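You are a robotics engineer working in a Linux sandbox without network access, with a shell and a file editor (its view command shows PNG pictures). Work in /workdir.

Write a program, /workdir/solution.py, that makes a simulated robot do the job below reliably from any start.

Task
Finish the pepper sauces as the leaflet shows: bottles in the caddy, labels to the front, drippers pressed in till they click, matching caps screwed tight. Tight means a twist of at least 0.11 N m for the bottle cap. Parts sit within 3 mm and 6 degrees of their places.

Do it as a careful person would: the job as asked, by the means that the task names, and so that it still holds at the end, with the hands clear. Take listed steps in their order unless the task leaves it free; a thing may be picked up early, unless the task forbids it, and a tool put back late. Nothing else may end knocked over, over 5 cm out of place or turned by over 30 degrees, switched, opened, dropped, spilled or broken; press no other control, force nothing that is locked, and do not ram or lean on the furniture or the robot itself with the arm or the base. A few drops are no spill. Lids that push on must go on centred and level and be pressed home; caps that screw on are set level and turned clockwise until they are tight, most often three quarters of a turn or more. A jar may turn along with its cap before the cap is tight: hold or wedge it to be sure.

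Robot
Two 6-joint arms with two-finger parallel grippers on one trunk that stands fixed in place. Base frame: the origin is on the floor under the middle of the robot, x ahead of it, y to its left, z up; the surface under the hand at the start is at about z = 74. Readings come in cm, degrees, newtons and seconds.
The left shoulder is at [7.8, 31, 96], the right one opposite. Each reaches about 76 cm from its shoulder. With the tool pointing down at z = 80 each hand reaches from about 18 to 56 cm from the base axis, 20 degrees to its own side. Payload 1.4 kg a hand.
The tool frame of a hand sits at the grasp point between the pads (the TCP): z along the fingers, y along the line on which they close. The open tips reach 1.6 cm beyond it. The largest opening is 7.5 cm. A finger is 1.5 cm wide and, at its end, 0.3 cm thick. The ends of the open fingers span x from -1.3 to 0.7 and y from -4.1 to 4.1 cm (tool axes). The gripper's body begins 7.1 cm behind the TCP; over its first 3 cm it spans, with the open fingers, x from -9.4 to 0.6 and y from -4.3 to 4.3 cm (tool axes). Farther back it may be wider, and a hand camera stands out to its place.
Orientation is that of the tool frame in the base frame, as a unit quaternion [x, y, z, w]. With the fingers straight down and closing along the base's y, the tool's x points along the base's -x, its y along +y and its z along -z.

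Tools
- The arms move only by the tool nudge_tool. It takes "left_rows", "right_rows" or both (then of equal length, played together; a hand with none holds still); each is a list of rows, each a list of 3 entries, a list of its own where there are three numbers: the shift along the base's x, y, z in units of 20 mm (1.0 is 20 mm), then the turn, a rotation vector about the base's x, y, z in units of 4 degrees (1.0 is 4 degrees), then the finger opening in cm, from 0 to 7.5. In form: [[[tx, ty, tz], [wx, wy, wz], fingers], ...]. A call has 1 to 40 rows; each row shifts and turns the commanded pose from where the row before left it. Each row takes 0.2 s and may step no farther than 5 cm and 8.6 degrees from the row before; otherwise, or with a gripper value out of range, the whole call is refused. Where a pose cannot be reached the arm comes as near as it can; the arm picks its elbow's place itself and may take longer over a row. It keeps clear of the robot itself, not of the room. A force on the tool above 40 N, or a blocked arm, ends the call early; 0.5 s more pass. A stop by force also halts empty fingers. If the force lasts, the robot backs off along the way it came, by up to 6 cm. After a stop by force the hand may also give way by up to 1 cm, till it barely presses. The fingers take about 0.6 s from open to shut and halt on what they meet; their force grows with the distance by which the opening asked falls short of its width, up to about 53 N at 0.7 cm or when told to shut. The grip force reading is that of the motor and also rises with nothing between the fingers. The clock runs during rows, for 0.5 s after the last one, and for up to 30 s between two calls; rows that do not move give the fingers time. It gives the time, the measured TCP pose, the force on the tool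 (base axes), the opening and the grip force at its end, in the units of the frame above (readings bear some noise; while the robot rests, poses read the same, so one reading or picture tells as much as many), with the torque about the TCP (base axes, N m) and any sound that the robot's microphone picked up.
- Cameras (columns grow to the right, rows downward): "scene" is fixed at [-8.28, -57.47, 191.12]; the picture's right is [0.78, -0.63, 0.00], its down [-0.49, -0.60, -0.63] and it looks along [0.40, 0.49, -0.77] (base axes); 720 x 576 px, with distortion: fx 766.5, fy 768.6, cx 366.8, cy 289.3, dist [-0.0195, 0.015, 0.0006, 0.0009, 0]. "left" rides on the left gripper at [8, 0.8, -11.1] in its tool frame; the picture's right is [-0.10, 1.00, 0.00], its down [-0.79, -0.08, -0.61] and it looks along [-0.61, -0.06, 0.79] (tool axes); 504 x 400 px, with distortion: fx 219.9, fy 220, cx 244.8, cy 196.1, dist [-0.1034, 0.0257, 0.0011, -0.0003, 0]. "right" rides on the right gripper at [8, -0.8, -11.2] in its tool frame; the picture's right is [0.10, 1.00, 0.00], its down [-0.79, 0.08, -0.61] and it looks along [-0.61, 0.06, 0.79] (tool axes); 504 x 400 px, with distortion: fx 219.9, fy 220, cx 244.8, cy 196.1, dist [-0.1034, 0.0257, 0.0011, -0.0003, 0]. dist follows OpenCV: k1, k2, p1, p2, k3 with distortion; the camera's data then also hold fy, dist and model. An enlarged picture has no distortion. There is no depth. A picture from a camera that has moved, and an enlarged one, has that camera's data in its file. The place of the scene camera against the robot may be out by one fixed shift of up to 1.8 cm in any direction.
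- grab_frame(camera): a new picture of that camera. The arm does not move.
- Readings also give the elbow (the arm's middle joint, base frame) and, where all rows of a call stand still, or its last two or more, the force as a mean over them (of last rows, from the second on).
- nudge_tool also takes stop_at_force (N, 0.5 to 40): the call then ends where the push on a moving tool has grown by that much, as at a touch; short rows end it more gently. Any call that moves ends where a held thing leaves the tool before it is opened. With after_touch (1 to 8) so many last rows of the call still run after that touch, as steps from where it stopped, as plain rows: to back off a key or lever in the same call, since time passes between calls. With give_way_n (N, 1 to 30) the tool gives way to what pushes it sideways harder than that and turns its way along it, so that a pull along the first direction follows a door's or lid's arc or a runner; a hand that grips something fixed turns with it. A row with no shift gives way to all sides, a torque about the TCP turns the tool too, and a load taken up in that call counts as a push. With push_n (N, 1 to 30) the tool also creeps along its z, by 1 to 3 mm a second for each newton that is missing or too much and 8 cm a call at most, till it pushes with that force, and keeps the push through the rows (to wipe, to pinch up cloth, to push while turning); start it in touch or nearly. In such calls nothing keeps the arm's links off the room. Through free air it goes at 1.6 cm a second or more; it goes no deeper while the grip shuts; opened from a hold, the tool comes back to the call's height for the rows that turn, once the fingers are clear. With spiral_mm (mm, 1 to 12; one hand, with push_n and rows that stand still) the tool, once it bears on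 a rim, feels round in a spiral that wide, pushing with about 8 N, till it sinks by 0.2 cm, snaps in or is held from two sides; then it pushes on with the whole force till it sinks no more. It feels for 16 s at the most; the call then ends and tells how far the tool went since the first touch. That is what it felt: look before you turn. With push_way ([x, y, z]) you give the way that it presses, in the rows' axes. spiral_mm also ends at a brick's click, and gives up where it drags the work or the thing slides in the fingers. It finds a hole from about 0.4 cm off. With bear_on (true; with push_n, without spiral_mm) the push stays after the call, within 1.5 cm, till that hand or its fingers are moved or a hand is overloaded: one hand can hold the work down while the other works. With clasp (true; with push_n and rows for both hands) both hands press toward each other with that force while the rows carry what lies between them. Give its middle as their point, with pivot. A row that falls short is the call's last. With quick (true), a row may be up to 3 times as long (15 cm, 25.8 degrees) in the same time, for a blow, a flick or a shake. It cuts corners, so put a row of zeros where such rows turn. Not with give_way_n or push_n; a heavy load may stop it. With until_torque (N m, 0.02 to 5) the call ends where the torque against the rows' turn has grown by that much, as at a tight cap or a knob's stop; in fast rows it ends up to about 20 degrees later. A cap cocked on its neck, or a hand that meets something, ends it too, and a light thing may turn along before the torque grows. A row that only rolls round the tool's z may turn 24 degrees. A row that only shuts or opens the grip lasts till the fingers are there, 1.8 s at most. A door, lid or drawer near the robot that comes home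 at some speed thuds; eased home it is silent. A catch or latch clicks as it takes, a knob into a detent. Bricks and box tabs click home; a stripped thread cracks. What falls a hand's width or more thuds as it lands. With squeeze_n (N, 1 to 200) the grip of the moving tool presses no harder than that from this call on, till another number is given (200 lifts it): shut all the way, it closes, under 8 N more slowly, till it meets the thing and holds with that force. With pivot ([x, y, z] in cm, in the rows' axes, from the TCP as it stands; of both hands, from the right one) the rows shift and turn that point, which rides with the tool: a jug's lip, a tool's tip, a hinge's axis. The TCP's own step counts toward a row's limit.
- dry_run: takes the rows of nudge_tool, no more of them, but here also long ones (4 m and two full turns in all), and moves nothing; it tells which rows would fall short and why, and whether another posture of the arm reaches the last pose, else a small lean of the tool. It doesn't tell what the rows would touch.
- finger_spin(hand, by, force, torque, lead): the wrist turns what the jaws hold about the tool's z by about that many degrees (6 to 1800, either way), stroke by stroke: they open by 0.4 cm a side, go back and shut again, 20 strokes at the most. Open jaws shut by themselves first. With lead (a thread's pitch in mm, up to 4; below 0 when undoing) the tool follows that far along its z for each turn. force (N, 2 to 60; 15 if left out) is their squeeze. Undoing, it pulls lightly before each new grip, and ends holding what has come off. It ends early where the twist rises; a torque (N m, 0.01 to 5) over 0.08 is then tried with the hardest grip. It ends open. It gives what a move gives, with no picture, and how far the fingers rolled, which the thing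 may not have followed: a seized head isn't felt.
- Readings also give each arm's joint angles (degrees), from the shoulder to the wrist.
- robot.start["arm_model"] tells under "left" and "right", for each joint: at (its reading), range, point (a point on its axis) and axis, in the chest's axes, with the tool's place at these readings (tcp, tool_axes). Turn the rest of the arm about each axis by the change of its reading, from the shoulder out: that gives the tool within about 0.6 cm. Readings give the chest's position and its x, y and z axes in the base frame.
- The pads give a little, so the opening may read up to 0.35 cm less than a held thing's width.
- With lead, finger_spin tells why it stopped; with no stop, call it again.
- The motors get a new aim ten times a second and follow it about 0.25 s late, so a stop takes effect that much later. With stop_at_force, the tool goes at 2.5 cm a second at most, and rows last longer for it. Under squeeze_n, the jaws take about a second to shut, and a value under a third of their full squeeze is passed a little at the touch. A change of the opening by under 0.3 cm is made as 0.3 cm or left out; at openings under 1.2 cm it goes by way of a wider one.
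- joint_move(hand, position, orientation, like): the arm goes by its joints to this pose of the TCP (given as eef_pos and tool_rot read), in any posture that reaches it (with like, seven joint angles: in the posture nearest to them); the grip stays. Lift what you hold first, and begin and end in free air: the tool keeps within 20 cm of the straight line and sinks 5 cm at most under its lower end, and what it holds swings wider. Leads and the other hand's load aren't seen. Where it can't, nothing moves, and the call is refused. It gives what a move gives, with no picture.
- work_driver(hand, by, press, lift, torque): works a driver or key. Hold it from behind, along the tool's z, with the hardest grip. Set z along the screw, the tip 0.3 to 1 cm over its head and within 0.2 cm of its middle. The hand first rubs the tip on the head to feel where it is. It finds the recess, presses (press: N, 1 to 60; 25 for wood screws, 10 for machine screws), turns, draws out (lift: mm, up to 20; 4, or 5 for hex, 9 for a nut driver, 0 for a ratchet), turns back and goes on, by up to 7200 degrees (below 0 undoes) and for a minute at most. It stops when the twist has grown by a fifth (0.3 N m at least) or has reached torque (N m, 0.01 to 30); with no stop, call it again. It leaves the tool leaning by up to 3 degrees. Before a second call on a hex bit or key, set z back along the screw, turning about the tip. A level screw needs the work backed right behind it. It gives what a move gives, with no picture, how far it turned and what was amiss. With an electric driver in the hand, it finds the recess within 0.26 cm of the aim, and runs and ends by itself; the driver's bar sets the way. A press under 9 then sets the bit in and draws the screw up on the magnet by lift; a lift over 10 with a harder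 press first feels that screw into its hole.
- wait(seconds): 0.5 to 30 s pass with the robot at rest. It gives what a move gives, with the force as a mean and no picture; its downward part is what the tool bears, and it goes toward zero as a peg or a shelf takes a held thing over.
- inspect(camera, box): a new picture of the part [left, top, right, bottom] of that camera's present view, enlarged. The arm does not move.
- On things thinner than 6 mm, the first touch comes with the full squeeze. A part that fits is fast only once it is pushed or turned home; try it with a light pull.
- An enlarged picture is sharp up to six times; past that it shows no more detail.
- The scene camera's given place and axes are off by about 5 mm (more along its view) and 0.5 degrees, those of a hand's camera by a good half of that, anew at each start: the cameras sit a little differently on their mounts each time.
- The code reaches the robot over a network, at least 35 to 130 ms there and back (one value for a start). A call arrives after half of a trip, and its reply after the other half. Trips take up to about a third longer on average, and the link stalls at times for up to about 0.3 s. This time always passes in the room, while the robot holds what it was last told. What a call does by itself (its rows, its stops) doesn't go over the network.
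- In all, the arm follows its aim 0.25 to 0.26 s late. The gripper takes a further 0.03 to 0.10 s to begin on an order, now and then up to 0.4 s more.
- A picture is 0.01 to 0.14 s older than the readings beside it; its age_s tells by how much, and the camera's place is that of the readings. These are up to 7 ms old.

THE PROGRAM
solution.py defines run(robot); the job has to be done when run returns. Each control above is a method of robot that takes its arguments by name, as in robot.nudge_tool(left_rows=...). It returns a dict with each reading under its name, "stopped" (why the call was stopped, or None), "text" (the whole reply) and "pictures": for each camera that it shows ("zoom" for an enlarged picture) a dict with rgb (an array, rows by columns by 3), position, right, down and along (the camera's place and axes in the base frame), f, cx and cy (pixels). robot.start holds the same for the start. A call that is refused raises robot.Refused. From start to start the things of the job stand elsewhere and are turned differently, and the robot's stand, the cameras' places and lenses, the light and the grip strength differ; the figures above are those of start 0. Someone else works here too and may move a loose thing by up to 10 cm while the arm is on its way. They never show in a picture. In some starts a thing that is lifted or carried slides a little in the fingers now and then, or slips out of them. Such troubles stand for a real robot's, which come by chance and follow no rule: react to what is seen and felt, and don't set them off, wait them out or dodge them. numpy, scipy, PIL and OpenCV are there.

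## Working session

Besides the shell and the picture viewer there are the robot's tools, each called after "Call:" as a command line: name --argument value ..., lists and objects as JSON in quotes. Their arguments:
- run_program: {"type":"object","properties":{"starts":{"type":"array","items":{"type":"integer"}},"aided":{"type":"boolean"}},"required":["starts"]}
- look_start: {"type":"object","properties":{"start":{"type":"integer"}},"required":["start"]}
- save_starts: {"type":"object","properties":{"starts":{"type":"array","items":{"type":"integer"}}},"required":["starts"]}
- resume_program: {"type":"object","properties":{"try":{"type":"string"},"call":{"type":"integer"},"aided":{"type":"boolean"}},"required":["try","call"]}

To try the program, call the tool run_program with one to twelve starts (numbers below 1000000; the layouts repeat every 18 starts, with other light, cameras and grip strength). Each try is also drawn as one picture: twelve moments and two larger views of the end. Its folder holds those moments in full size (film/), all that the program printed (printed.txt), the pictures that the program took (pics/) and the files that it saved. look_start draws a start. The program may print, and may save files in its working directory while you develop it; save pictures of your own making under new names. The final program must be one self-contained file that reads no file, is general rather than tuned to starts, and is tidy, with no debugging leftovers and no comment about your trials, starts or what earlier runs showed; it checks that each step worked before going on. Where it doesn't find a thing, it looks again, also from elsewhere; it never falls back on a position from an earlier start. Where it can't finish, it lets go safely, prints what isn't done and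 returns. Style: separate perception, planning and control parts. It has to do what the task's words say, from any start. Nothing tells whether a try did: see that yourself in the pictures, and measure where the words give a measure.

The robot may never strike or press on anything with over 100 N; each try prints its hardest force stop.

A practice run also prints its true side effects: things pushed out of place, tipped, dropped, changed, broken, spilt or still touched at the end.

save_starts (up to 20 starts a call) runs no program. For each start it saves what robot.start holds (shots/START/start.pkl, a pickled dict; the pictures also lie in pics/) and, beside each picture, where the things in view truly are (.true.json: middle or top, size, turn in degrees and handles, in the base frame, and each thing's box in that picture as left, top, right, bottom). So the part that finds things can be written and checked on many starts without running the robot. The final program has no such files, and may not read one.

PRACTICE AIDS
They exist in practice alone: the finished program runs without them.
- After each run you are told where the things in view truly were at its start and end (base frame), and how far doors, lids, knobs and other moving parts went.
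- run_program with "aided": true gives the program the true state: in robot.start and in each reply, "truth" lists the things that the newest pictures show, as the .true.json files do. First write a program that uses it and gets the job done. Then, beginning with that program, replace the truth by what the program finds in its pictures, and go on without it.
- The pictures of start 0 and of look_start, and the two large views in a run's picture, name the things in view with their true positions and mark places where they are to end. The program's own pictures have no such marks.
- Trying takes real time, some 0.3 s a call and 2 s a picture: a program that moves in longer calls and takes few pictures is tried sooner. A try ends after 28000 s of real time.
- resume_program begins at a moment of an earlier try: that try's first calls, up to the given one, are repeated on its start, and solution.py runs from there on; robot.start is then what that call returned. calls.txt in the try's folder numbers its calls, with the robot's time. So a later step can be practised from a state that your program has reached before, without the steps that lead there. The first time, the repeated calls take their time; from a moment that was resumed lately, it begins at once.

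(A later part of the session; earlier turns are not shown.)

```bash
cd /workdir/dev; cat src/f_job.py
```

```text
# ======================================================================================
# The job: handling the parts, step by step
# ======================================================================================

TIGHT = 0.2         # N m beyond what the arm's own friction reads: nearly twice what the task asks for
COCKED, RUN_IN = 200, 630       # a cap that resists before the first of these turns is cocked; by the second it is due to


class Job(Crew):

    def __init__(self, robot):
        super().__init__(robot)
        self.refused = robot.Refused
        self.home = self.bench = None       # where the caddy stood at first, and where it is worked on

    # ---- taking and leaving ----

    def approach(self, arm, thing, grip, grasp):
        """Bring the open fingers round a thing, looking on the way, and shut them."""
        arm.opening, faced = grip.opening, thing.shape is BOTTLE and thing.front is not None
        self.space.failed.append(thing.pose @ grasp)
        self.move(arm, thing.pose @ grasp @ pose([0, 0, -grip.stops[0]]))
        self.look(arm, thing.base, 3)
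        if np.isinf(self.planner.approach_cost(arm, thing, grip, thing.pose @ grasp)):
            raise Trouble(f"the {thing.name} stands elsewhere than planned for")
        for back in grip.stops[1:]:
            arm.reach(thing.pose @ grasp @ pose([0, 0, -back]), across=0.12, height=0.2 if back < 1 else 0.4, free=back > 0)
            if thing.shape.radius > 4 or back > 2:
                self.look(arm, thing.base)
            if thing.shape.radius < 4 and back < 3 and not self.close_up(arm, thing):
                raise Moved(thing.base)
        arm.reach(thing.pose @ grasp, across=0.12, height=0.18, tries=4, free=thing.shape.kind is not DRIPPER)
        if norm(arm.miss(thing.pose @ grasp, np.zeros(3))[:3]) > 0.9:
            raise Trouble(f"the {arm.side} hand does not get to the {thing.name}")
        if faced and thing.front is None:
            raise Trouble(f"the {thing.name} has been turned")
        if not grip.fits(arm.grip(0, grip.squeeze)):
            raise Trouble(f"the fingers missed the {thing.name}")
        self.space.failed.pop()

    def pick(self, arm, thing, grasp):
        """Lift a thing. A bottle that slides down till the fingers barely hold its body is set back."""
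        self.approach(arm, thing, GRIPS[thing.shape], grasp)
        stand, depth = thing.pose, (arm.pose - thing.pose)[2, 3]
        thing.put(stand, arm)
        arm.load, arm.snapped = thing, False
        arm.line(shifted(arm.pose, 2 * UP), 0.5)
        self.feel_load(arm)
        if thing.shape is BOTTLE and (arm.pose - thing.pose)[2, 3] > depth + 1.0:
            self.land(arm, BOTTLE, stand, 0, 0.5)
            raise Trouble(f"the {thing.name} slid in the fingers")

    def feel_load(self, arm, view=None):
        """Make sure that the load is still held, and see how it lies in the hand."""
        if not arm.holding:
            raise Trouble(f"the {arm.load.name} slipped out")
        if not self.close_up(arm, arm.load, view):
            raise Trouble(f"the {arm.load.name} has shifted in the hand")

    def let_go(self, arm, opening, back):
        arm.relax()
        arm.grip(opening)
        arm.load = None
        self.withdraw(arm, back)

    def withdraw(self, arm, back):
        """Draw back along the fingers, swinging them forward if the arm cannot rise so far."""
        targets = [arm.pose @ pose(rotation=turn([0, -swing, 0])) @ pose([0, 0, -back]) for swing in (0, 8, 16, 24)]
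        arm.toward(max(targets, key=lambda target: min(arm.kinematics.margin(arm.solve(target)), 0)), 1.5)

    def land(self, arm, lie, frame, short, height):
        """Lower the load from a height to its pose on the table, by feel, and leave it."""
        thing, grip = arm.load, GRIPS[arm.load.shape]
        tool = frame @ landing(thing, lie, short)
        arm.reach(shifted(tool, height * UP), across=0.3)
        arm.line(shifted(tool, -0.8 * UP), 0.3, free=False, stop_at_force=10)
        arm.relax()
        thing.put(lie.resting(place_of(arm.pose @ inv(tool) @ frame), yaw_of(arm.pose @ inv(tool) @ frame)))
        thing.shape, thing.astray = lie, bool(thing.shape.lean or lie.lean or short or height > 1)
        self.let_go(arm, grip.opening, grip.stops[0])

    def put_down(self, arm, holder=None, seat=None):
        """Set the load down on the table, with a view to its seat if that is given."""
        thing = arm.load
        lie, frame, short = self.planner.stopover(arm, holder, seat)
        self.move(arm, shifted(frame, 3.5 * UP) @ landing(thing, lie, short))
        if not arm.holding:
            raise Trouble(f"the {thing.name} slipped out")
        self.land(arm, lie, frame, short, 1 if self.close_up(arm, thing) else 3.5)

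    def rescue(self, thing):
        """Carry a small fallen part from an awkward place to open table. Tells whether there is a way to."""
        choice = thing.shape.lean and thing.shape.kind is not BOTTLE and self.planner.rescue(thing)
        if not choice:
            return False
        arm, grip, grasp, frame = choice
        self.approach(arm, thing, grip, grasp)
        thing.put(thing.pose, arm)
        arm.load, tool = thing, frame @ inv(thing.local)
        arm.lift(2)
        self.move(arm, shifted(tool, 2.5 * UP))
        arm.reach(shifted(tool, UP), across=0.3)
        arm.line(shifted(tool, -0.8 * UP), 0.3, free=False, stop_at_force=10)
        thing.put(frame)
        thing.astray = True
        self.let_go(arm, grip.opening, grip.stops[0])
        return True

    def empty_hands(self, keep=None):
        for arm in self.arms:
            if arm.load not in (None, keep):
                self.put_down(arm)

    def fetch(self, thing, holder, seat):
        """Get a thing into a hand that can set it in its seat, which is a function of the labels read.
        Gives the arm and the seat, turned to suit it."""
        self.empty_hands(keep=thing)
        self.bring_caddy_near()
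        for stopovers in range(6):
            if thing.carrier not in self.arms:
                if thing.astray:
                    self.visit(thing)
                    thing.astray = False
                if thing.shape is BOTTLE:
                    self.read_front(thing)
                choice = self.planner.grasp(thing, holder, seat(), 3 * stopovers)
                if choice is None and self.rescue(thing):
                    continue
                if choice is None:
                    self.space.widen()
                    self.visit(thing)
                    raise Trouble(f"the {thing.name} cannot be grasped")
                self.pick(choice[1], thing, choice[2])
            arm = thing.carrier
            chosen = self.planner.seating(arm, holder, seat(), 2 + 3 * stopovers)
            if chosen is not None:
                return arm, chosen
            self.put_down(arm, holder, seat())
        raise Trouble(f"the {thing.name} cannot be brought to its place")

    # ---- the caddy ----

    def slide(self, target):
        """Slide the empty caddy over the table to a pose; tells whether there is a grip for that."""
        caddy, choice = self.scene.caddy, self.planner.slide_grip(target)
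        if choice is None:
            return False
        arm, grip, grasp = choice
        self.approach(arm, caddy, grip, grasp)
        self.home = caddy.pose if self.home is None else self.home
        held = inv(arm.pose) @ caddy.pose
        target = shifted(target, (caddy.pose - target)[2, 3] * UP)
        length = 6 * misfit(target, caddy.pose)
        path = arm.within_reach(glide(caddy.pose, target, np.arange(0.7, length + 1, 0.7) / length) @ inv(held))
        with self.escorting(arm, held):
            arm.follow([arm.joints, *path], free=False)
        self.let_go(arm, grip.opening, grip.stops[0])
        self.look(arm, caddy, 3)
        return True

    @contextlib.contextmanager
    def escorting(self, arm, held):
        """However the moves within end, the caddy has gone along, lying at `held` from the hand."""
        try:
            yield
        finally:
            frame = arm.pose @ held
            self.scene.caddy.put(upright(place_of(frame), yaw_of(frame), self.scene.caddy.pose[2, 3]))

    def bring_caddy_near(self):
        caddy = self.scene.caddy
        if not self.scene.riders(caddy) and (self.bench is None or misfit(self.bench, caddy.pose) > 0.6):
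            self.empty_hands()
            for spot in itertools.islice(self.planner.caddy_spots(), 40):
                if misfit(spot, caddy.pose) < 0.2 or self.slide(spot):
                    break
            self.bench = caddy.pose

    def put_caddy_back(self):
        caddy = self.scene.caddy
        for _ in range(5):
            left, cargo = misfit(self.home, caddy.pose), [thing for thing in self.scene.things if thing.base is caddy]
            choice = left > 0.75 and (self.planner.way_back(caddy.pose, self.home, 0.55, cargo)
                                      or self.planner.way_back(caddy.pose, self.home, left - 0.2, cargo))
            if not choice:
                break
            arm, arm.opening, tool, motion = choice
            self.move(arm, caddy.pose @ tool @ STANDOFF)
            self.look(arm, caddy, 3)
            arm.reach(caddy.pose @ inv(motion[1]) @ tool, across=0.4, height=0.3)
            with self.escorting(arm, inv(tool)):
                arm.push(caddy.pose @ motion @ tool)
            arm.relax()
            arm.line(arm.pose @ STANDOFF, 1.5)
            self.look(arm, caddy, 3)
        if misfit(self.home, caddy.pose) > 0.9:
            raise Trouble("the caddy is not back in its place")

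    # ---- the three steps of the leaflet ----

    def see_seat(self, arm, holder):
        """Measure the held thing and what is to take it; a bottle's neck in the same picture."""
        thing = arm.load
        if holder is self.scene.caddy:
            self.feel_load(arm)
            self.look(arm, holder)
        else:
            view = arm.view(np.vstack([apply(holder.pose, NECK.corners), apply(thing.pose, thing.shape.corners)]), 0.5)
            self.feel_load(arm, view)
            if not self.close_up(arm, holder, view):
                raise Moved(self.scene.caddy)

    def hover(self, arm, holder, entry, height, across):
        """Bring the held thing to where the shoulder alone will lower it to `entry`, a pose on the holder.
        Tells whether a picture then bears that out."""
        thing = arm.load

        def aim():
            point = apply(thing.local, thing.shape.bottom)
            return shifted(holder.pose @ entry, -arm.arc(point) * height) @ inv(thing.local), point

        way = arm.arc(aim()[1])
        arm.reach(*aim(), across=across, height=0.3, tries=10, way=way)
        self.see_seat(arm, holder)
        miss = arm.miss(*aim())
        return norm(miss[:2] + way[:2] * miss[2]) < 0.12

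    @staticmethod
    def has_entered(thing, holder, seat):
        return (thing.pose - holder.pose @ seat)[2, 3] < ENTRY[thing.shape] - 0.35 and apart(thing.pose, holder.pose @ seat) < 0.8

    def insert(self, arm, holder, seat, depth=np.inf):
        """Lower the held thing toward its seat, by at most `depth` from where it begins to go in.
        A camera is least sure of distance, so if the thing catches it is tried nearer and farther."""
        thing = arm.load
        entry, heights = shifted(seat, ENTRY[thing.shape] * UP), HOVERS[thing.shape]
        self.move(arm, shifted(holder.pose @ entry, heights[0] * UP) @ inv(thing.local))
        self.look(arm, self.scene.caddy, 3)
        self.hover(arm, holder, entry, heights[1], 0.25)
        self.hover(arm, holder, entry, heights[2], 0.12)
        ahead = about_z(heading_of(arm.pose) - yaw_of(holder.pose))[:, 0]
        for nudge in (0, 0, -0.15, 0.15):
            any(self.hover(arm, holder, shifted(entry, nudge * ahead), heights[3], 0.07) for _ in range(3))
            point = apply(thing.local, thing.shape.bottom)
            arm.sink((thing.pose - holder.pose @ entry)[2, 3] + min(depth, ENTRY[thing.shape]), point)
            arm.relax()
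            self.see_seat(arm, holder)
            if self.has_entered(thing, holder, seat) or (arm.snapped and thing.shape is DRIPPER):
                return
            arm.jog(arm.dip(-0.6, point))
        raise Trouble(f"the {thing.name} does not go into its place")

    def press_home(self, dripper):
        """Press a dripper that stands loose in its bottle till it clicks. The fingers close round its spout, so that their
        tips bear on its flange and cannot slide past. Gives the arm that did."""
        choice = self.planner.easiest(dripper, SPOUT_GRIP)
        if choice is None:
            raise Trouble("the dripper is out of reach for pressing")
        arm, grasp = choice
        arm.snapped = False
        try:
            self.approach(arm, dripper, SPOUT_GRIP, grasp)
            arm.press(place_of(inv(grasp)))
            self.let_go(arm, SPOUT_GRIP.opening, 4)
        finally:
            dripper.clicked = arm.snapped
        if not dripper.clicked:
            raise Trouble("the dripper did not click")
        return arm

    def check_seated(self, thing, arm):
        """Make sure by sight, if need be from elsewhere, that a part sits where it belongs."""
        tried = []
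        for _ in range(3):
            if arm is None or tried:
                arm = self.visit(thing, tried=tried)
            view = arm.view(apply(thing.pose, thing.shape.corners), 2.5)
            tried.append(view.eye)
            if thing.shape is not BOTTLE:
                self.close_up(arm, thing.carrier, view)
            if self.close_up(arm, thing, view) and abs((thing.local - thing.seat)[2, 3]) < 0.9:
                return
        if thing.shape is DRIPPER and not thing.clicked:
            thing.forget()
        raise Trouble(f"the {thing.name} does not sit in its place")

    def set_bottle(self, colour):
        caddy, bottle, arm = self.scene.caddy, self.scene.bottles[colour], None
        if bottle.carrier is not caddy:
            arm, seat = self.fetch(bottle, caddy, lambda: self.scene.pocket(colour))
            self.insert(arm, caddy, seat, 1.1)
            arm.line(shifted(caddy.pose @ seat, -1.2 * UP) @ inv(bottle.local), 0.4, free=False, stop_at_force=10)
            if (bottle.pose - caddy.pose @ seat)[2, 3] > 0.9:
                raise Trouble(f"the {bottle.name} sticks in its pocket")
            bottle.sit(caddy, seat)
            self.let_go(arm, 5.4, 8)
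            self.look(arm, caddy)
        self.check_seated(bottle, arm)

    def set_dripper(self, colour):
        scene, bottle, seat, arm = self.scene, self.scene.bottles[colour], pose(BOTTLE_TOP * UP), None
        begun = scene.riders(bottle) + [thing for thing in scene.drippers if thing.carrier in self.arms]
        spare = [thing for thing in scene.drippers if thing.known and thing.carrier in (scene.rest, None)]
        if not begun + spare:
            raise Trouble("no dripper is left")
        dripper = begun[0] if begun else min(spare, key=lambda thing: (self.planner.grasp(thing, bottle, seat) or [np.inf])[0])
        if dripper.carrier is not bottle:
            arm, seat = self.fetch(dripper, bottle, lambda: seat)
            try:
                self.insert(arm, bottle, seat)
                arm.press(place_of(dripper.local))
            finally:
                if arm.snapped or self.has_entered(dripper, bottle, seat):     # pulling at it now might lift the bottle
                    dripper.sit(bottle, seat)
                    dripper.clicked = arm.snapped
                    self.let_go(arm, GRIPS[DRIPPER].opening, 4)
            if dripper.carrier is not bottle:
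                raise Trouble("the dripper slid off its bottle")
        self.check_seated(dripper, arm)
        if not dripper.clicked:
            self.check_seated(dripper, self.press_home(dripper))

    def set_cap(self, colour):
        bottle, cap = self.scene.bottles[colour], self.scene.caps[colour]
        if cap.carrier is not bottle:
            arm, seat = self.fetch(cap, bottle, lambda: pose(CAP_LOOSE * UP))
            try:
                self.insert(arm, bottle, seat)
            finally:
                if self.has_entered(cap, bottle, seat):    # its thread may have caught
                    cap.sit(bottle, seat)
                    self.let_go(arm, GRIPS[CAP].opening, 4)
        self.check_seated(cap, self.tighten(cap))

    def tighten(self, cap):
        """Turn a cap clockwise, stroke by stroke, till it resists. Gives the arm that did."""
        choice, grip = self.planner.stroke(cap), GRIPS[CAP]
        if choice is None:
            raise Trouble(f"the {cap.name} is out of reach for turning")
        arm, tilt, headings = choice
        first, middle, last = headings[[0, len(headings) // 2, -1]]

        def at(heading, swing=0, back=0):
            return hand_pose(apply(cap.pose, grip.point), heading, tilt + swing) @ pose([0, 0, -back])

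        def centre(*where):
            arm.reach(at(*where), across=0.15)
            if not self.close_up(arm, cap):
                raise Moved(self.scene.caddy)
            return cap.pose

        arm.opening = grip.opening
        self.move(arm, at(middle, 15, 6))
        self.look(arm, self.scene.caddy, 3)
        centre(middle, 15, 3.5)
        centre(middle)
        start = centre(first)
        idle = np.interp(np.arange(len(headings)), *arm.sweep(at(headings)))
        end, resisted = centre(last), 0
        for stroke in range(1300 // int(first - last)):
            cap.put(start, cap.carrier)     # the readings' error turns with the wrist, so the cap seems to move along a stroke
            start = centre(first)
            drift = place_of(end - start) if stroke == 0 else drift
            arm.reach(at(first), across=0.1)
            if not grip.fits(arm.grip(0, grip.squeeze)):
                raise Trouble(f"the fingers missed the {cap.name}")
            steps, twists = arm.sweep(shifted(at(headings), np.linspace(-0.7 * UP, drift - 0.7 * UP, len(headings))), idle, TIGHT)
            cap.turned += first - headings[steps[-1]]
            arm.relax()
            arm.grip(grip.opening)
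            resisted = resisted + 1 if twists[-1] >= TIGHT else 0
            if resisted > (cap.turned < RUN_IN):
                break
        arm.line(at(middle))
        self.withdraw(arm, 4)
        if not resisted or cap.turned < COCKED:
            raise Trouble(f"the {cap.name} " + ("sits cocked" if resisted else "does not get tight"))
        cap.sit(cap.carrier, pose(CAP_TIGHT * UP))
        return arm

    # ---- seeing it through ----

    def back_off(self, arm):
        """Get a hand, with what it still holds, clear of the things round it."""
        arm.relax()
        if arm.load is not None and not arm.holding:
            arm.load.forget()
            arm.load = None
        if arm.load is None and arm.opening == 0:
            arm.grip(min(max(arm.width + 1.6, 4), OPEN))
        if arm.load is not None and arm.load.shape is BOTTLE:     # it may be in a pocket
            arm.lift(max(TABLE + CADDY_TOP + GRIPS[BOTTLE].point[2] + 1.5 - arm.pose[2, 3], 0))
        for _ in range(3):
            if self.space.clearance(arm, arm.joints[None], arm.width, arm.load)[0] > 1.2 and arm.pose[2, 3] > TABLE + 5:
                break
            if arm.load is None:
                self.withdraw(arm, 3.5)
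            else:
                arm.lift(2.5)

    def recover(self, trouble):
        """Get the hands clear after a step that failed, and forget where a thing was that has got away."""
        self.space.failed += [arm.pose for arm in self.arms if arm.stopped]
        for arm in self.arms:
            self.back_off(arm)
        if isinstance(trouble, Moved):
            self.find_again(trouble.thing)

    def attempt(self, *steps):
        """Do some steps, and start them over if one fails. Tells whether they are done."""
        for _ in range(6):
            try:
                for step in steps:
                    step()
                return True
            except (Trouble, self.refused) as trouble:
                print("Starting over:", trouble)
                with contextlib.suppress(Trouble, self.refused):
                    self.recover(trouble)
        return False

    def finish(self):
        self.empty_hands()
        for arm in self.arms:
            self.park(arm)

    def assemble(self):
        """Go through the leaflet's steps, each for all three sauces. Gives what is not done."""
        stages = {"set the {} bottle in the caddy": self.set_bottle, "press a dripper into the {} bottle": self.set_dripper,
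                  "screw the {} cap tight": self.set_cap}
        undone = [text.format(colour) for text in stages for colour in COLOURS]
        if self.attempt(self.survey):
            for text, step in stages.items():
                parts = self.scene.caps if step == self.set_cap else self.scene.bottles
                colours = sorted(COLOURS, key=lambda colour: self.planner.remoteness(parts[colour]) if parts[colour].known else 0)
                for colour in colours * 2:
                    if text.format(colour) in undone and self.attempt(self.search, functools.partial(step, colour)):
                        undone.remove(text.format(colour))
                if any(text.format(colour) in undone for colour in COLOURS):
                    break
        return undone

    def do(self):
        """Gives the steps that are not done."""
        undone = self.assemble()
        self.attempt(self.empty_hands)
        if self.home is not None and not self.attempt(self.search, self.put_caddy_back):
            undone.append("put the caddy back")
        if not self.attempt(self.finish):
            undone.append("take the hands clear")
        return undone


def run(robot):
    undone = Job(robot).do()
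    print("Not done: " + "; ".join(undone) if undone else "The pepper sauces are finished.")
```

```bash
cd /workdir/dev; cat src/d_control.py src/e_looking.py
```

```text
# ======================================================================================
# Control: moving the soft arms, and their cameras
# ======================================================================================

FRICTION = np.array([0.4, 1.0, 0.85, 0.62, 0.5, 0.52])  # degrees that an aim leads before a joint follows
SLIP = np.array([0.15, 0.25, 0.3, 0.2, 0.18, 0.2])      # how unevenly it follows then
STIFFNESS = np.array([80, 80, 80, 10, 10, 10])          # N m for each radian that a joint yields


class Arm:
    """One arm. Its readings are off by a lean and a shift that it learns from what its camera sees."""

    def __init__(self, robot, side):
        start = robot.start
        self.robot, self.side = robot, side
        chest = pose(start["chest position"], np.array(start["chest axes"]).T)
        self.kinematics = Kinematics(start["arm_model"][side], chest)
        self.joints, self.lead = self.kinematics.rest, np.zeros(6)
        self.error, self.doubt = np.zeros(6), np.diag([2.5, 2.5, 3.0, 1.0, 1.0, 0.8]) ** 2
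        self.opening, self.load, self.snapped = OPEN, None, False
        self.outward = 1 if side == "left" else -1
        self.parking = hand_pose([27, 30 * self.outward, 102], 0, 6)
        self.take(start)
        picture = start["pictures"][side]
        self.given_mount = self.mount = inv(self.kinematics.tool) @ camera_pose(picture)
        self.lens = picture["f"], np.array([picture["cx"], picture["cy"]]), np.array(picture["rgb"].shape[1::-1])
        self.wood = wood_colour(View(picture, camera_pose(picture)))
        self.calibrated, self.stands, self.sightings = False, [], ([], [])

    # ---- readings ----

    def take(self, reply):
        side = self.side
        self.width, self.stopped = reply[side + "_grip_width"], reply["stopped"]
        self.listen(reply)
        self.read = pose(reply[side + "_eef_pos"], Rotation.from_quat(reply[side + "_tool_rot"]).as_matrix())
        rounded = np.array(reply[side + "_joint angles"])[JOINTS]
        joints = self.kinematics.inverse(self.read, rounded)
        joints = rounded if np.isnan(joints).any() else joints
        self.lead, self.joints = self.lead - (joints - self.joints), joints
        self.force = np.array(reply[side + "_force"])
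        self.twist = reply[side + "_torque"][2]     # N m against a turn that is clockwise from above

    def listen(self, reply):
        heard = [line for line in reply["text"].splitlines() if "heard" in line]
        self.snapped |= any("snap" in line or "click" in line for line in heard)

    def lean_terms(self, tool):
        """The tool's turn for each of the errors: about the arm's radius, across it, and in roll."""
        radial = about_z(self.kinematics.radial(apply(tool, [-4.5, 0, -16])))
        return np.concatenate([radial[..., :2], tool[..., :3, 2:3]], -1)

    def corrected(self, tool, sign=1):
        lean = turn(sign * self.lean_terms(tool) @ self.error[:3])
        return pose(place_of(tool) + sign * self.error[3:], lean @ tool[..., :3, :3])

    @property
    def pose(self):
        return self.corrected(self.read)

    @property
    def lean_doubt(self):
        return np.sqrt(np.diag(self.doubt)[:2].max())

    @property
    def holding(self):
        return self.load is not None and self.width > GRIPS[self.load.shape].width - 0.7

    def solve(self, target, slack=0.002):
        return self.kinematics.inverse(self.corrected(target, -1), slack=slack)

    def balls(self, joints):
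        """The tool's pose, and balls (x, y, z, radius) that cover the camera, the wrist and the forearm."""
        tool, _, points = self.kinematics.forward(joints)
        tool = self.corrected(tool)
        forearm = np.moveaxis(np.linspace(points[..., 2, :], points[..., 3, :], 5), 0, -2)
        middles = np.concatenate([apply(tool, [[8.7, 0, -12], [3, 0, -12], [-4.4, 0, -12]]), points[..., 4:5, :], forearm], -2)
        radii = np.broadcast_to([3.2, 2, 5, 5.3, 5, 5, 5, 5, 5], middles.shape[:-1])
        return tool, np.concatenate([middles, radii[..., None]], -1)

    def learn(self, fit, place, doubt):
        """Refine the errors from a thing that truly stands upright at `place`, give or take `doubt` sideways.
        Gives its pose anew."""
        in_hand = inv(self.pose) @ fit.frame
        terms, lever = self.lean_terms(self.read), place_of(fit.frame - self.pose)
        rows = np.block([[terms[:2], np.zeros((2, 3))], [np.radians(np.cross(terms.T, lever)).T, np.eye(3)]])
        seen = np.r_[np.degrees(np.cross(fit.frame[:3, 2], UP))[:2], place - place_of(fit.frame)]
        noise = np.diag((np.r_[0.4, 0.4, doubt, doubt, 0.15] + 2 * fit.spread[[3, 4, 0, 1, 2]]) ** 2)
        self.doubt = self.doubt + np.diag([0.3, 0.3, 0.05, 0.15, 0.15, 0.12]) ** 2
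        gain = self.doubt @ rows.T @ inv(rows @ self.doubt @ rows.T + noise)
        self.error, self.doubt = self.error + gain @ seen, self.doubt - gain @ rows @ self.doubt
        return self.pose @ in_hand

    # ---- pictures ----

    def view(self, points=None, border=1.0):
        """A picture enlarged round the points, with the hand's own parts marked as blind."""
        f, centre, size = self.lens
        low, high = np.zeros(2), size * [1.0, 0.8]
        if points is not None:
            local = apply(inv(self.pose @ self.mount), points)
            depth = np.maximum(local[:, 2:], 3.0)
            pixels, pad = f * local[:, :2] / depth + centre, f * border / depth
            half = np.maximum(((pixels + pad).max(0) - (pixels - pad).min(0)) / 2, 30)
            middle = ((pixels + pad).max(0) + (pixels - pad).min(0)) / 2
            half = np.minimum(half, size / 2)
            middle = np.clip(middle, half, size - half)
            low, high = middle - half, middle + half
        reply = self.robot.inspect(camera=self.side, box=np.r_[low, high].tolist())
        picture = reply["pictures"]["zoom"]
        self.listen(reply)
        view = View(picture, self.pose @ self.mount, self.wood)
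        grow = 2 * int(view.f * (0.004 if self.calibrated else 0.025) + 2) + 1
        view.blind = cv2.dilate(view.silhouette(hand_shape(round(self.width, 1)), self.pose), np.ones((grow, grow), np.uint8))
        return view

    def calibrate(self):
        """Find where the camera truly sits on the hand, from the tips of the open fingers.
        A tip may blend into what lies behind it, so each has to be seen alike from two places."""
        if self.calibrated or self.width < OPEN - 0.1 or any(apart(self.pose, stand) < 2 for stand in self.stands):
            return
        self.stands.append(self.pose)
        tips = np.array([[0.52, sign * (OPEN / 2 + 0.13), FINGERTIP] for sign in (-1, 1)])
        view = self.view(apply(self.pose, tips), 2)
        for sightings, tip in zip(self.sightings, apply(self.pose, tips)):
            ray = fingertip_ray(view, tip)
            sightings += [] if ray is None else [ray @ self.pose[:3, :3]]
        if all(self.sightings):
            rays, discord = zip(*map(consensus, self.sightings))
            place, miss = crossing(tips, rays)
            if miss < 0.08 and norm(place - place_of(self.given_mount)) < 2:
                self.mount, self.calibrated = pose(place, self.mount[:3, :3]), max(discord) < 0.003

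    # ---- moves ----

    def send(self, aims, sense=None, still=3, **options):
        """Lead the joints through the aims, one row each. `sense` tells which way the joints then
        run through free air: what they lag beyond their friction is sag, and is made up for from then on."""
        start = self.joints
        stops = np.array([start + self.lead, *aims])
        poses, rows = self.kinematics.forward(stops)[0], []
        for a, b, bend in zip(poses, poses[1:], np.abs(np.diff(stops, axis=0))):
            shift, spin = b[:3, 3] - a[:3, 3], turn_of(b @ inv(a))
            parts = int(max(norm(shift) / 4.9, norm(spin) / 8.5, bend[[SHOULDER, ELBOW]].max() / 3.5)) + 1
            rows += [[(shift / parts / 2).tolist(), (spin / parts / 4).tolist(), self.opening]] * parts
        rows += [[[0, 0, 0], [0, 0, 0], self.opening]] * still
        if aims:
            self.lead = aims[-1] - start
        for first in range(0, len(rows), 40):
            self.take(self.robot.nudge_tool(**{self.side + "_rows": rows[first:first + 40]}, **options))
            if self.stopped:
                self.lead = np.zeros(6)
                if "stop_at_force" not in options or "left the tool" in self.stopped:
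                    raise Trouble(f"the {self.side} arm was stopped: {self.stopped}")
                return False
        if sense is not None:
            moved = (sense != 0) & (np.abs(self.joints - start) > 0.3)
            self.lead = np.clip(self.lead + 0.6 * moved * (sense * FRICTION - self.lead), -1.7 * FRICTION, 1.7 * FRICTION)
        return True

    def follow(self, path, free=True, **options):
        """Go through joint positions, each aim leading by the friction that its joint has to overcome."""
        aims, last, sense, run = [], self.joints, np.clip(self.lead / FRICTION, -0.6, 0.6), np.zeros(6)
        for joints in path:
            step = np.where(np.abs(joints - last) > SLIP, joints - last, 0)
            run = np.where(step * run < 0, step, run + step)
            sense, last = np.where(step != 0, np.sign(step), sense), last + step
            aims.append(last + sense * FRICTION)
        aims[-1] = aims[-1] + (path[-1] - last) * (run != 0)
        return self.send(aims, np.sign(run) * (np.abs(run) > 0.8) if free else None, **options)

    def run(self, tools, **options):
        path = self.solve(tools, 0.8)
        if np.isnan(path).any():
            raise Trouble(f"a pose is out of the {self.side} arm's reach")
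        return self.follow(path, **options)

    def within_reach(self, tools):
        """Joints for the poses along a way, as far as the arm can follow it."""
        path = self.solve(tools, 0.5)
        return path[~np.isnan(path.cumsum(0)[:, 0])]

    def toward(self, target, step):
        """Go straight toward a pose, as far as the arm can."""
        self.follow([self.joints, *self.within_reach(self.kinematics.straight(self.pose, target, step))])

    def lift(self, height):
        self.toward(shifted(self.pose, height * UP), 1.0)

    def line(self, target, step=2.5, **options):
        """Go straight to a pose, with gentle ends."""
        return self.run(self.kinematics.straight(self.pose, target, step), **options)

    def miss(self, target, point):
        """How far a point riding on the tool, and the tool's turn, are from their target."""
        return np.r_[apply(target, point) - apply(self.pose, point), turn_of(target @ inv(self.pose))]

    def jacobian(self, point):
        jacobian = self.kinematics.forward(self.joints)[1]
        jacobian[:3] += np.radians(np.cross(jacobian[3:].T, self.pose[:3, :3] @ point)).T
        return jacobian

    def jog(self, step, free=True, **options):
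        """Move some joints a little; the others are eased, so that no jolt shakes them loose."""
        sense = np.sign(step)
        urge = np.maximum(FRICTION + np.abs(step), np.minimum(self.lead * sense, 1.7 * FRICTION) + np.maximum(np.abs(step), 0.2))
        aim = self.joints + np.where(step == 0, np.clip(self.lead, -0.3 * FRICTION, 0.3 * FRICTION), sense * urge)
        count = int(np.abs(step).max() / 0.6) + 1
        first = aim - step * (1 - 1 / count)
        aims = [first + (aim - first) * k / max(count - 1, 1) for k in range(count)]
        return self.send(aims, sense if free else None, **options)

    def trim(self, target, point, weights, free):
        """One fine step, by as few joints as will do, for each of them sticks and slips."""
        jacobian, wanted = weights @ self.jacobian(point), weights @ self.miss(target, point)
        choices = []
        for used in itertools.product((False, True), repeat=6):
            step, used = np.zeros(6), np.array(used)
            step[used] = np.linalg.lstsq(jacobian[:, used], wanted, rcond=None)[0]
            if used.any():
                choices.append((norm(jacobian @ step - wanted) ** 2 + norm(jacobian * SLIP * used) ** 2, step))
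        step = min(choices, key=lambda choice: choice[0])[1]
        size = np.abs(step).max()
        self.jog(step * 5 / max(size, 5), free, **({"stop_at_force": 25} if size > 1.5 else {}))

    def settle(self, target, point=(0, 0, 0), across=0.08, height=0.25, tries=8, free=True, way=-UP):
        """Trim till the readings put the point within `height` of its level, and within `across` of the line that
        runs through its target along `way`. Tells whether they do."""
        weights = np.diag([1, 1, across / height, 0.045, 0.045, 0.045])
        weights[:2, 2] = way[:2]
        for left in range(tries, -1, -1):
            miss = self.miss(target, point)
            if norm((weights @ miss)[:2]) < across and abs(miss[2]) < height and norm(miss[3:]) < 2.0:
                return True
            if left == 0 or self.stopped or norm(miss[:3]) > 3 or norm(miss[3:]) > 12:
                break
            self.trim(target, point, weights, free)
        return False

    def reach(self, target, point=(0, 0, 0), **tolerances):
        """Go slowly to a pose that is near, and settle there."""
        miss = self.miss(target, point)
        if (norm(miss[:3]) > 0.6 or norm(miss[3:]) > 4) and not self.line(target, 1.0, stop_at_force=25):
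            raise Trouble(f"the {self.side} hand has met something")
        return self.settle(target, point, **tolerances)

    def arc(self, point):
        """Where a point riding on the tool goes for each cm that the shoulder alone lowers it."""
        way = self.jacobian(point)[:3, SHOULDER]
        return way / -way[2]

    def dip(self, depth, point):
        """The step of the shoulder that lowers a point. With the other joints at rest, its path is a sure one."""
        return np.eye(6)[SHOULDER] * -depth / self.jacobian(point)[2, SHOULDER]

    def sink(self, depth, point):
        """Lower gently by the shoulder, till that depth is made good or something holds the tool up."""
        goal = self.pose[2, 3] - depth
        self.jog(self.dip(min(depth, 0.6), point), free=False)
        for _ in range(9):
            before = self.pose[2, 3]
            if before > goal + 0.1:
                self.send([self.joints + self.lead + self.dip(min(0.55, before - goal + 0.1), point)])
            if self.pose[2, 3] <= goal + 0.1 or (before - self.pose[2, 3] < 0.15 and self.force[2] > 6.5) or self.force[2] > 12:
                break

    def give(self, force, point):
        """How far the joints yield while a point riding on the tool exerts a force."""
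        return np.degrees(np.degrees(force @ self.jacobian(point)[:3]) / 100 / STIFFNESS)

    def press(self, point):
        """Press straight down, harder and harder, till something clicks. Each joint is led by just what it yields,
        so that the hand neither tips nor strays."""
        start = self.joints
        for force in range(6, 43, 3):
            if not self.snapped and self.force[2] < 33:
                self.send([start + self.give(-force * UP, point)], still=2)
        return self.snapped

    def push(self, tools):
        """Push something light along with the fingertips, a step at a time. Each aim makes up for what the joints
        yielded before, so that the tips keep their height."""
        way = place_of(tools[1] - tools[0])
        lead = self.give(5 * way / norm(way) + UP, FINGERTIP * UP)
        for joints in self.within_reach(tools):
            if not self.send([joints + lead], still=2, stop_at_force=20) or norm(self.force) > 20:
                raise Trouble(f"the {self.side} hand cannot push any farther")
            lead += 0.6 * (joints - self.joints)

    def sweep(self, tools, idle=None, limit=np.inf):
        """Turn the hand through poses a few at a time, and one by one while it meets resistance, till the twist is
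        `limit` beyond the idle readings. Gives the poses at which it halted, and the twists there."""
        steps, twists = [0], [0.0]
        while steps[-1] < len(tools) - 1 and twists[-1] < limit:
            step = min(steps[-1] + (1 if twists[-1] > limit / 3 else 3), len(tools) - 1)
            self.run(tools[steps[-1] + 1:step + 1], free=False)
            steps.append(step)
            twists.append(self.twist - (0 if idle is None else idle[step]))
        return steps[1:], twists[1:]

    def relax(self):
        """Take the aim back to where the arm is, so that it does not lunge when the fingers let go."""
        self.send([self.joints])

    def grip(self, opening, squeeze=None):
        self.opening = float(opening)
        self.send([], still=4, **({} if squeeze is None else {"squeeze_n": squeeze}))
        return self.width


STANDS = (((27, 30, 102), 0, 6), ((30, 14, 102), 0, 18), ((30, 30, 102), 0, 28), ((36, 20, 104), -25, 25),
          ((26, 8, 102), 30, 15), ((32, 32, 104), 20, 20))      # for the left hand: place, heading and tilt


class Crew:
    """Both arms with their cameras. One arm works at a time, while the other is parked."""

    def __init__(self, robot):
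        self.arms = [Arm(robot, "left"), Arm(robot, "right")]
        self.scene = Scene()
        self.space = Space(self.scene, self.arms)
        self.planner = Planner(self.scene, self.space, self.arms)

    # ---- getting about ----

    def park(self, arm):
        if norm(place_of(arm.pose - arm.parking)) > 3:
            self.travel(arm, arm.parking)

    def travel(self, arm, target):
        for _ in range(2):
            path = self.space.way(arm, target)
            if path is None:
                raise Trouble(f"the {arm.side} arm has no clear way")
            arm.follow(path)
            if norm(place_of(arm.pose - target)) < 3:
                return
        self.space.failed.append(target)
        raise Trouble(f"the {arm.side} arm falls short")

    def move(self, arm, target):
        self.park(self.arms[arm is self.arms[0]])
        self.travel(arm, target)

    def take_stand(self, arm, place, heading, tilt):
        self.move(arm, hand_pose(np.multiply(place, [1, arm.outward, 1]), heading * arm.outward, tilt))
        arm.calibrate()

    # ---- measuring ----

    def measure(self, arm, thing, reaches, guess=None, yaws=(-20, 0, 20)):
        """Fit a loose thing round where it is believed to be, reaching farther while the fit is poor.
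        Tells whether it is there."""
        scene, guess, found = self.scene, thing.pose if guess is None else guess, []
        for rider in scene.things:
            if rider.seated and rider.base is thing:
                rider.local = rider.seat

        def examine(frame, reach):
            view = arm.view(apply(frame, thing.shape.corners), reach + 1)
            if thing.astray and reach > 2:
                return scene.identify(view, thing, frame, reach, arm.lean_doubt), view
            return scene.examine(view, thing, frame, reach, yaws if thing.shape.period and reach > 2 else (0,), arm.lean_doubt), view

        expected = thing.shape
        for reach in reaches:
            thing.shape = expected
            fit, view = examine(guess, reach)
            if reach > 2 and fit.score > 0.45 and not (reach < 5 and fit.sure):
                fit, view = examine(fit.frame, 0.6)
            found.append((fit, view, thing.shape))
            if fit.sure:
                break
        fit, view, thing.shape = max(found, key=lambda one: one[0].merit() - 0.01 * apart(one[0].frame, guess))
        if not scene.bears_out(view, thing, fit, not thing.known or apart(fit.frame, guess) > 5, np.sqrt(arm.doubt[5, 5])):
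            thing.shape = expected
            return False
        stayed = thing.known and not thing.astray and apart(fit.frame, thing.pose) < 3.5
        if thing.shape.kind is BOTTLE and not (stayed and abs(wrap(yaw_of(fit.frame) - yaw_of(thing.pose))) < 25):
            thing.faces[:] = 0
        place = place_of(thing.shape.resting(place_of(thing.pose if stayed else fit.frame)))
        thing.put(levelled(arm.learn(fit, place, thing.doubt if stayed else 99), thing.shape.middle))
        thing.doubt, thing.sought = 0.3 + 0.03 * norm(place - arm.pose[:3, 3]) + np.sqrt(arm.doubt[3, 3]), 0
        view.frame = arm.pose @ arm.mount
        if thing.shape in (BOTTLE, CADDY):
            scene.read_faces(view, thing)
        return True

    def close_up(self, arm, thing, view=None):
        """Refine the pose of a thing that is held, or close before the hand. Tells whether it is there."""
        view = view or arm.view(apply(thing.pose, thing.shape.corners), 1)
        fit = self.scene.track_held(view, thing, arm.pose) if thing.carrier is arm else self.scene.track_standing(view, thing)
        if fit.share < 0.45 or (thing.seated and apart(fit.frame, thing.carrier.pose @ thing.seat) > (1.6 if fit.share > 0.8 else 0.9)):
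            return False
        thing.put(fit.frame, thing.carrier)
        return True

    # ---- searching ----

    def scan(self, arm, before=None):
        """Look for the missing things in a wide view from where the hand is."""
        view = arm.view()
        for thing in self.scene.missing():
            view.frame = arm.pose @ arm.mount
            period = thing.shape.period
            for seed in seeds(view, thing, [other for other in self.scene.things if other.known]):
                if before is not None:
                    seed = seed @ spun(yaw_of(before) - period / 2)
                if self.measure(arm, thing, [5 if period < 180 else 8], seed, range(0, period, 15)):
                    break

    def search(self, before=None):
        """Look from one stand after another till nothing is missing."""
        scene = self.scene
        for stands in (STANDS[:3], STANDS[3:]):
            for arm in self.arms:
                for stand in stands:
                    if scene.missing():
                        self.take_stand(arm, *stand)
                        self.scan(arm, before)
        missing = scene.missing()
        for thing in missing:
            thing.sought += 1
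        if missing:
            raise Trouble("not found: " + ", ".join(thing.name for thing in missing))
        self.space.fence()

    def look(self, arm, thing, radius=0.6):
        """Measure a loose thing. If it is not where it was, the step has to start over."""
        before = thing.pose
        if not self.measure(arm, thing, [reach for reach in (0.6, 3, 11) if reach >= radius]):
            raise Moved(thing)
        if apart(before, thing.pose) > 4.5:
            self.space.fence()
            raise Trouble(f"the {thing.name} has been moved")

    def find_again(self, thing):
        before, faces = thing.pose, thing.faces.copy()
        thing.forget()
        self.scan(min(self.arms, key=lambda arm: apart(arm.pose, before)), before)
        self.search(before)
        if thing is self.scene.caddy:
            thing.faces = faces

    def visit(self, thing, faces=False, tried=()):
        """Look at a thing from a good point of view; gives the arm that did."""
        views = [(*self.planner.vantage(arm, thing, faces, tried), arm) for arm in self.arms]
        cost, tool, arm = min(views, key=lambda view: view[0] + apart(view[2].pose, thing.pose) / 20)
        if not np.isfinite(cost):
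            raise Trouble(f"no view of the {thing.name}")
        if arm.load is None:
            arm.opening = OPEN
        self.move(arm, tool)
        arm.calibrate()
        self.look(arm, thing.base, 3)
        return arm

    def read_front(self, thing):
        """Look at a bottle or at the caddy from further sides, to make out which is its front. Tells whether that is clear."""
        tried = []
        while thing.front is None and len(tried) < 4:
            arm = self.visit(thing, True, tried)
            tried.append(place_of(arm.pose @ arm.mount))
        if thing.front is None and (thing.faces.max() < -0.5 or thing.faces.max() > 0.5):
            thing.faces[:] = 0
        return thing.front is not None

    def survey(self):
        """Find all the parts and the table's near edge."""
        scene = self.scene
        for arm in self.arms:
            arm.calibrate()
            self.travel(arm, arm.parking)
        for arm in self.arms:
            arm.calibrate()
        self.search()
        for arm, stand in itertools.product(self.arms, STANDS[1:]):
            if not arm.calibrated:
                self.take_stand(arm, *stand)
        for thing in (*scene.bottles.values(), scene.rest, *scene.caps.values(), scene.caddy):
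            arm = self.visit(thing)
        nearest = min(apply(thing.pose, thing.shape.foot)[:, 0].min() for thing in scene.loose())
        self.move(arm, hand_pose([30, 10 * arm.outward, 102], 0, 10))
        scene.near_edge = table_edge(arm.view(), nearest - 1)
        self.space.taken = self.space.occupied()
        self.space.fence()
        if not self.read_front(scene.caddy):
            raise Trouble("the front of the caddy cannot be made out")
```

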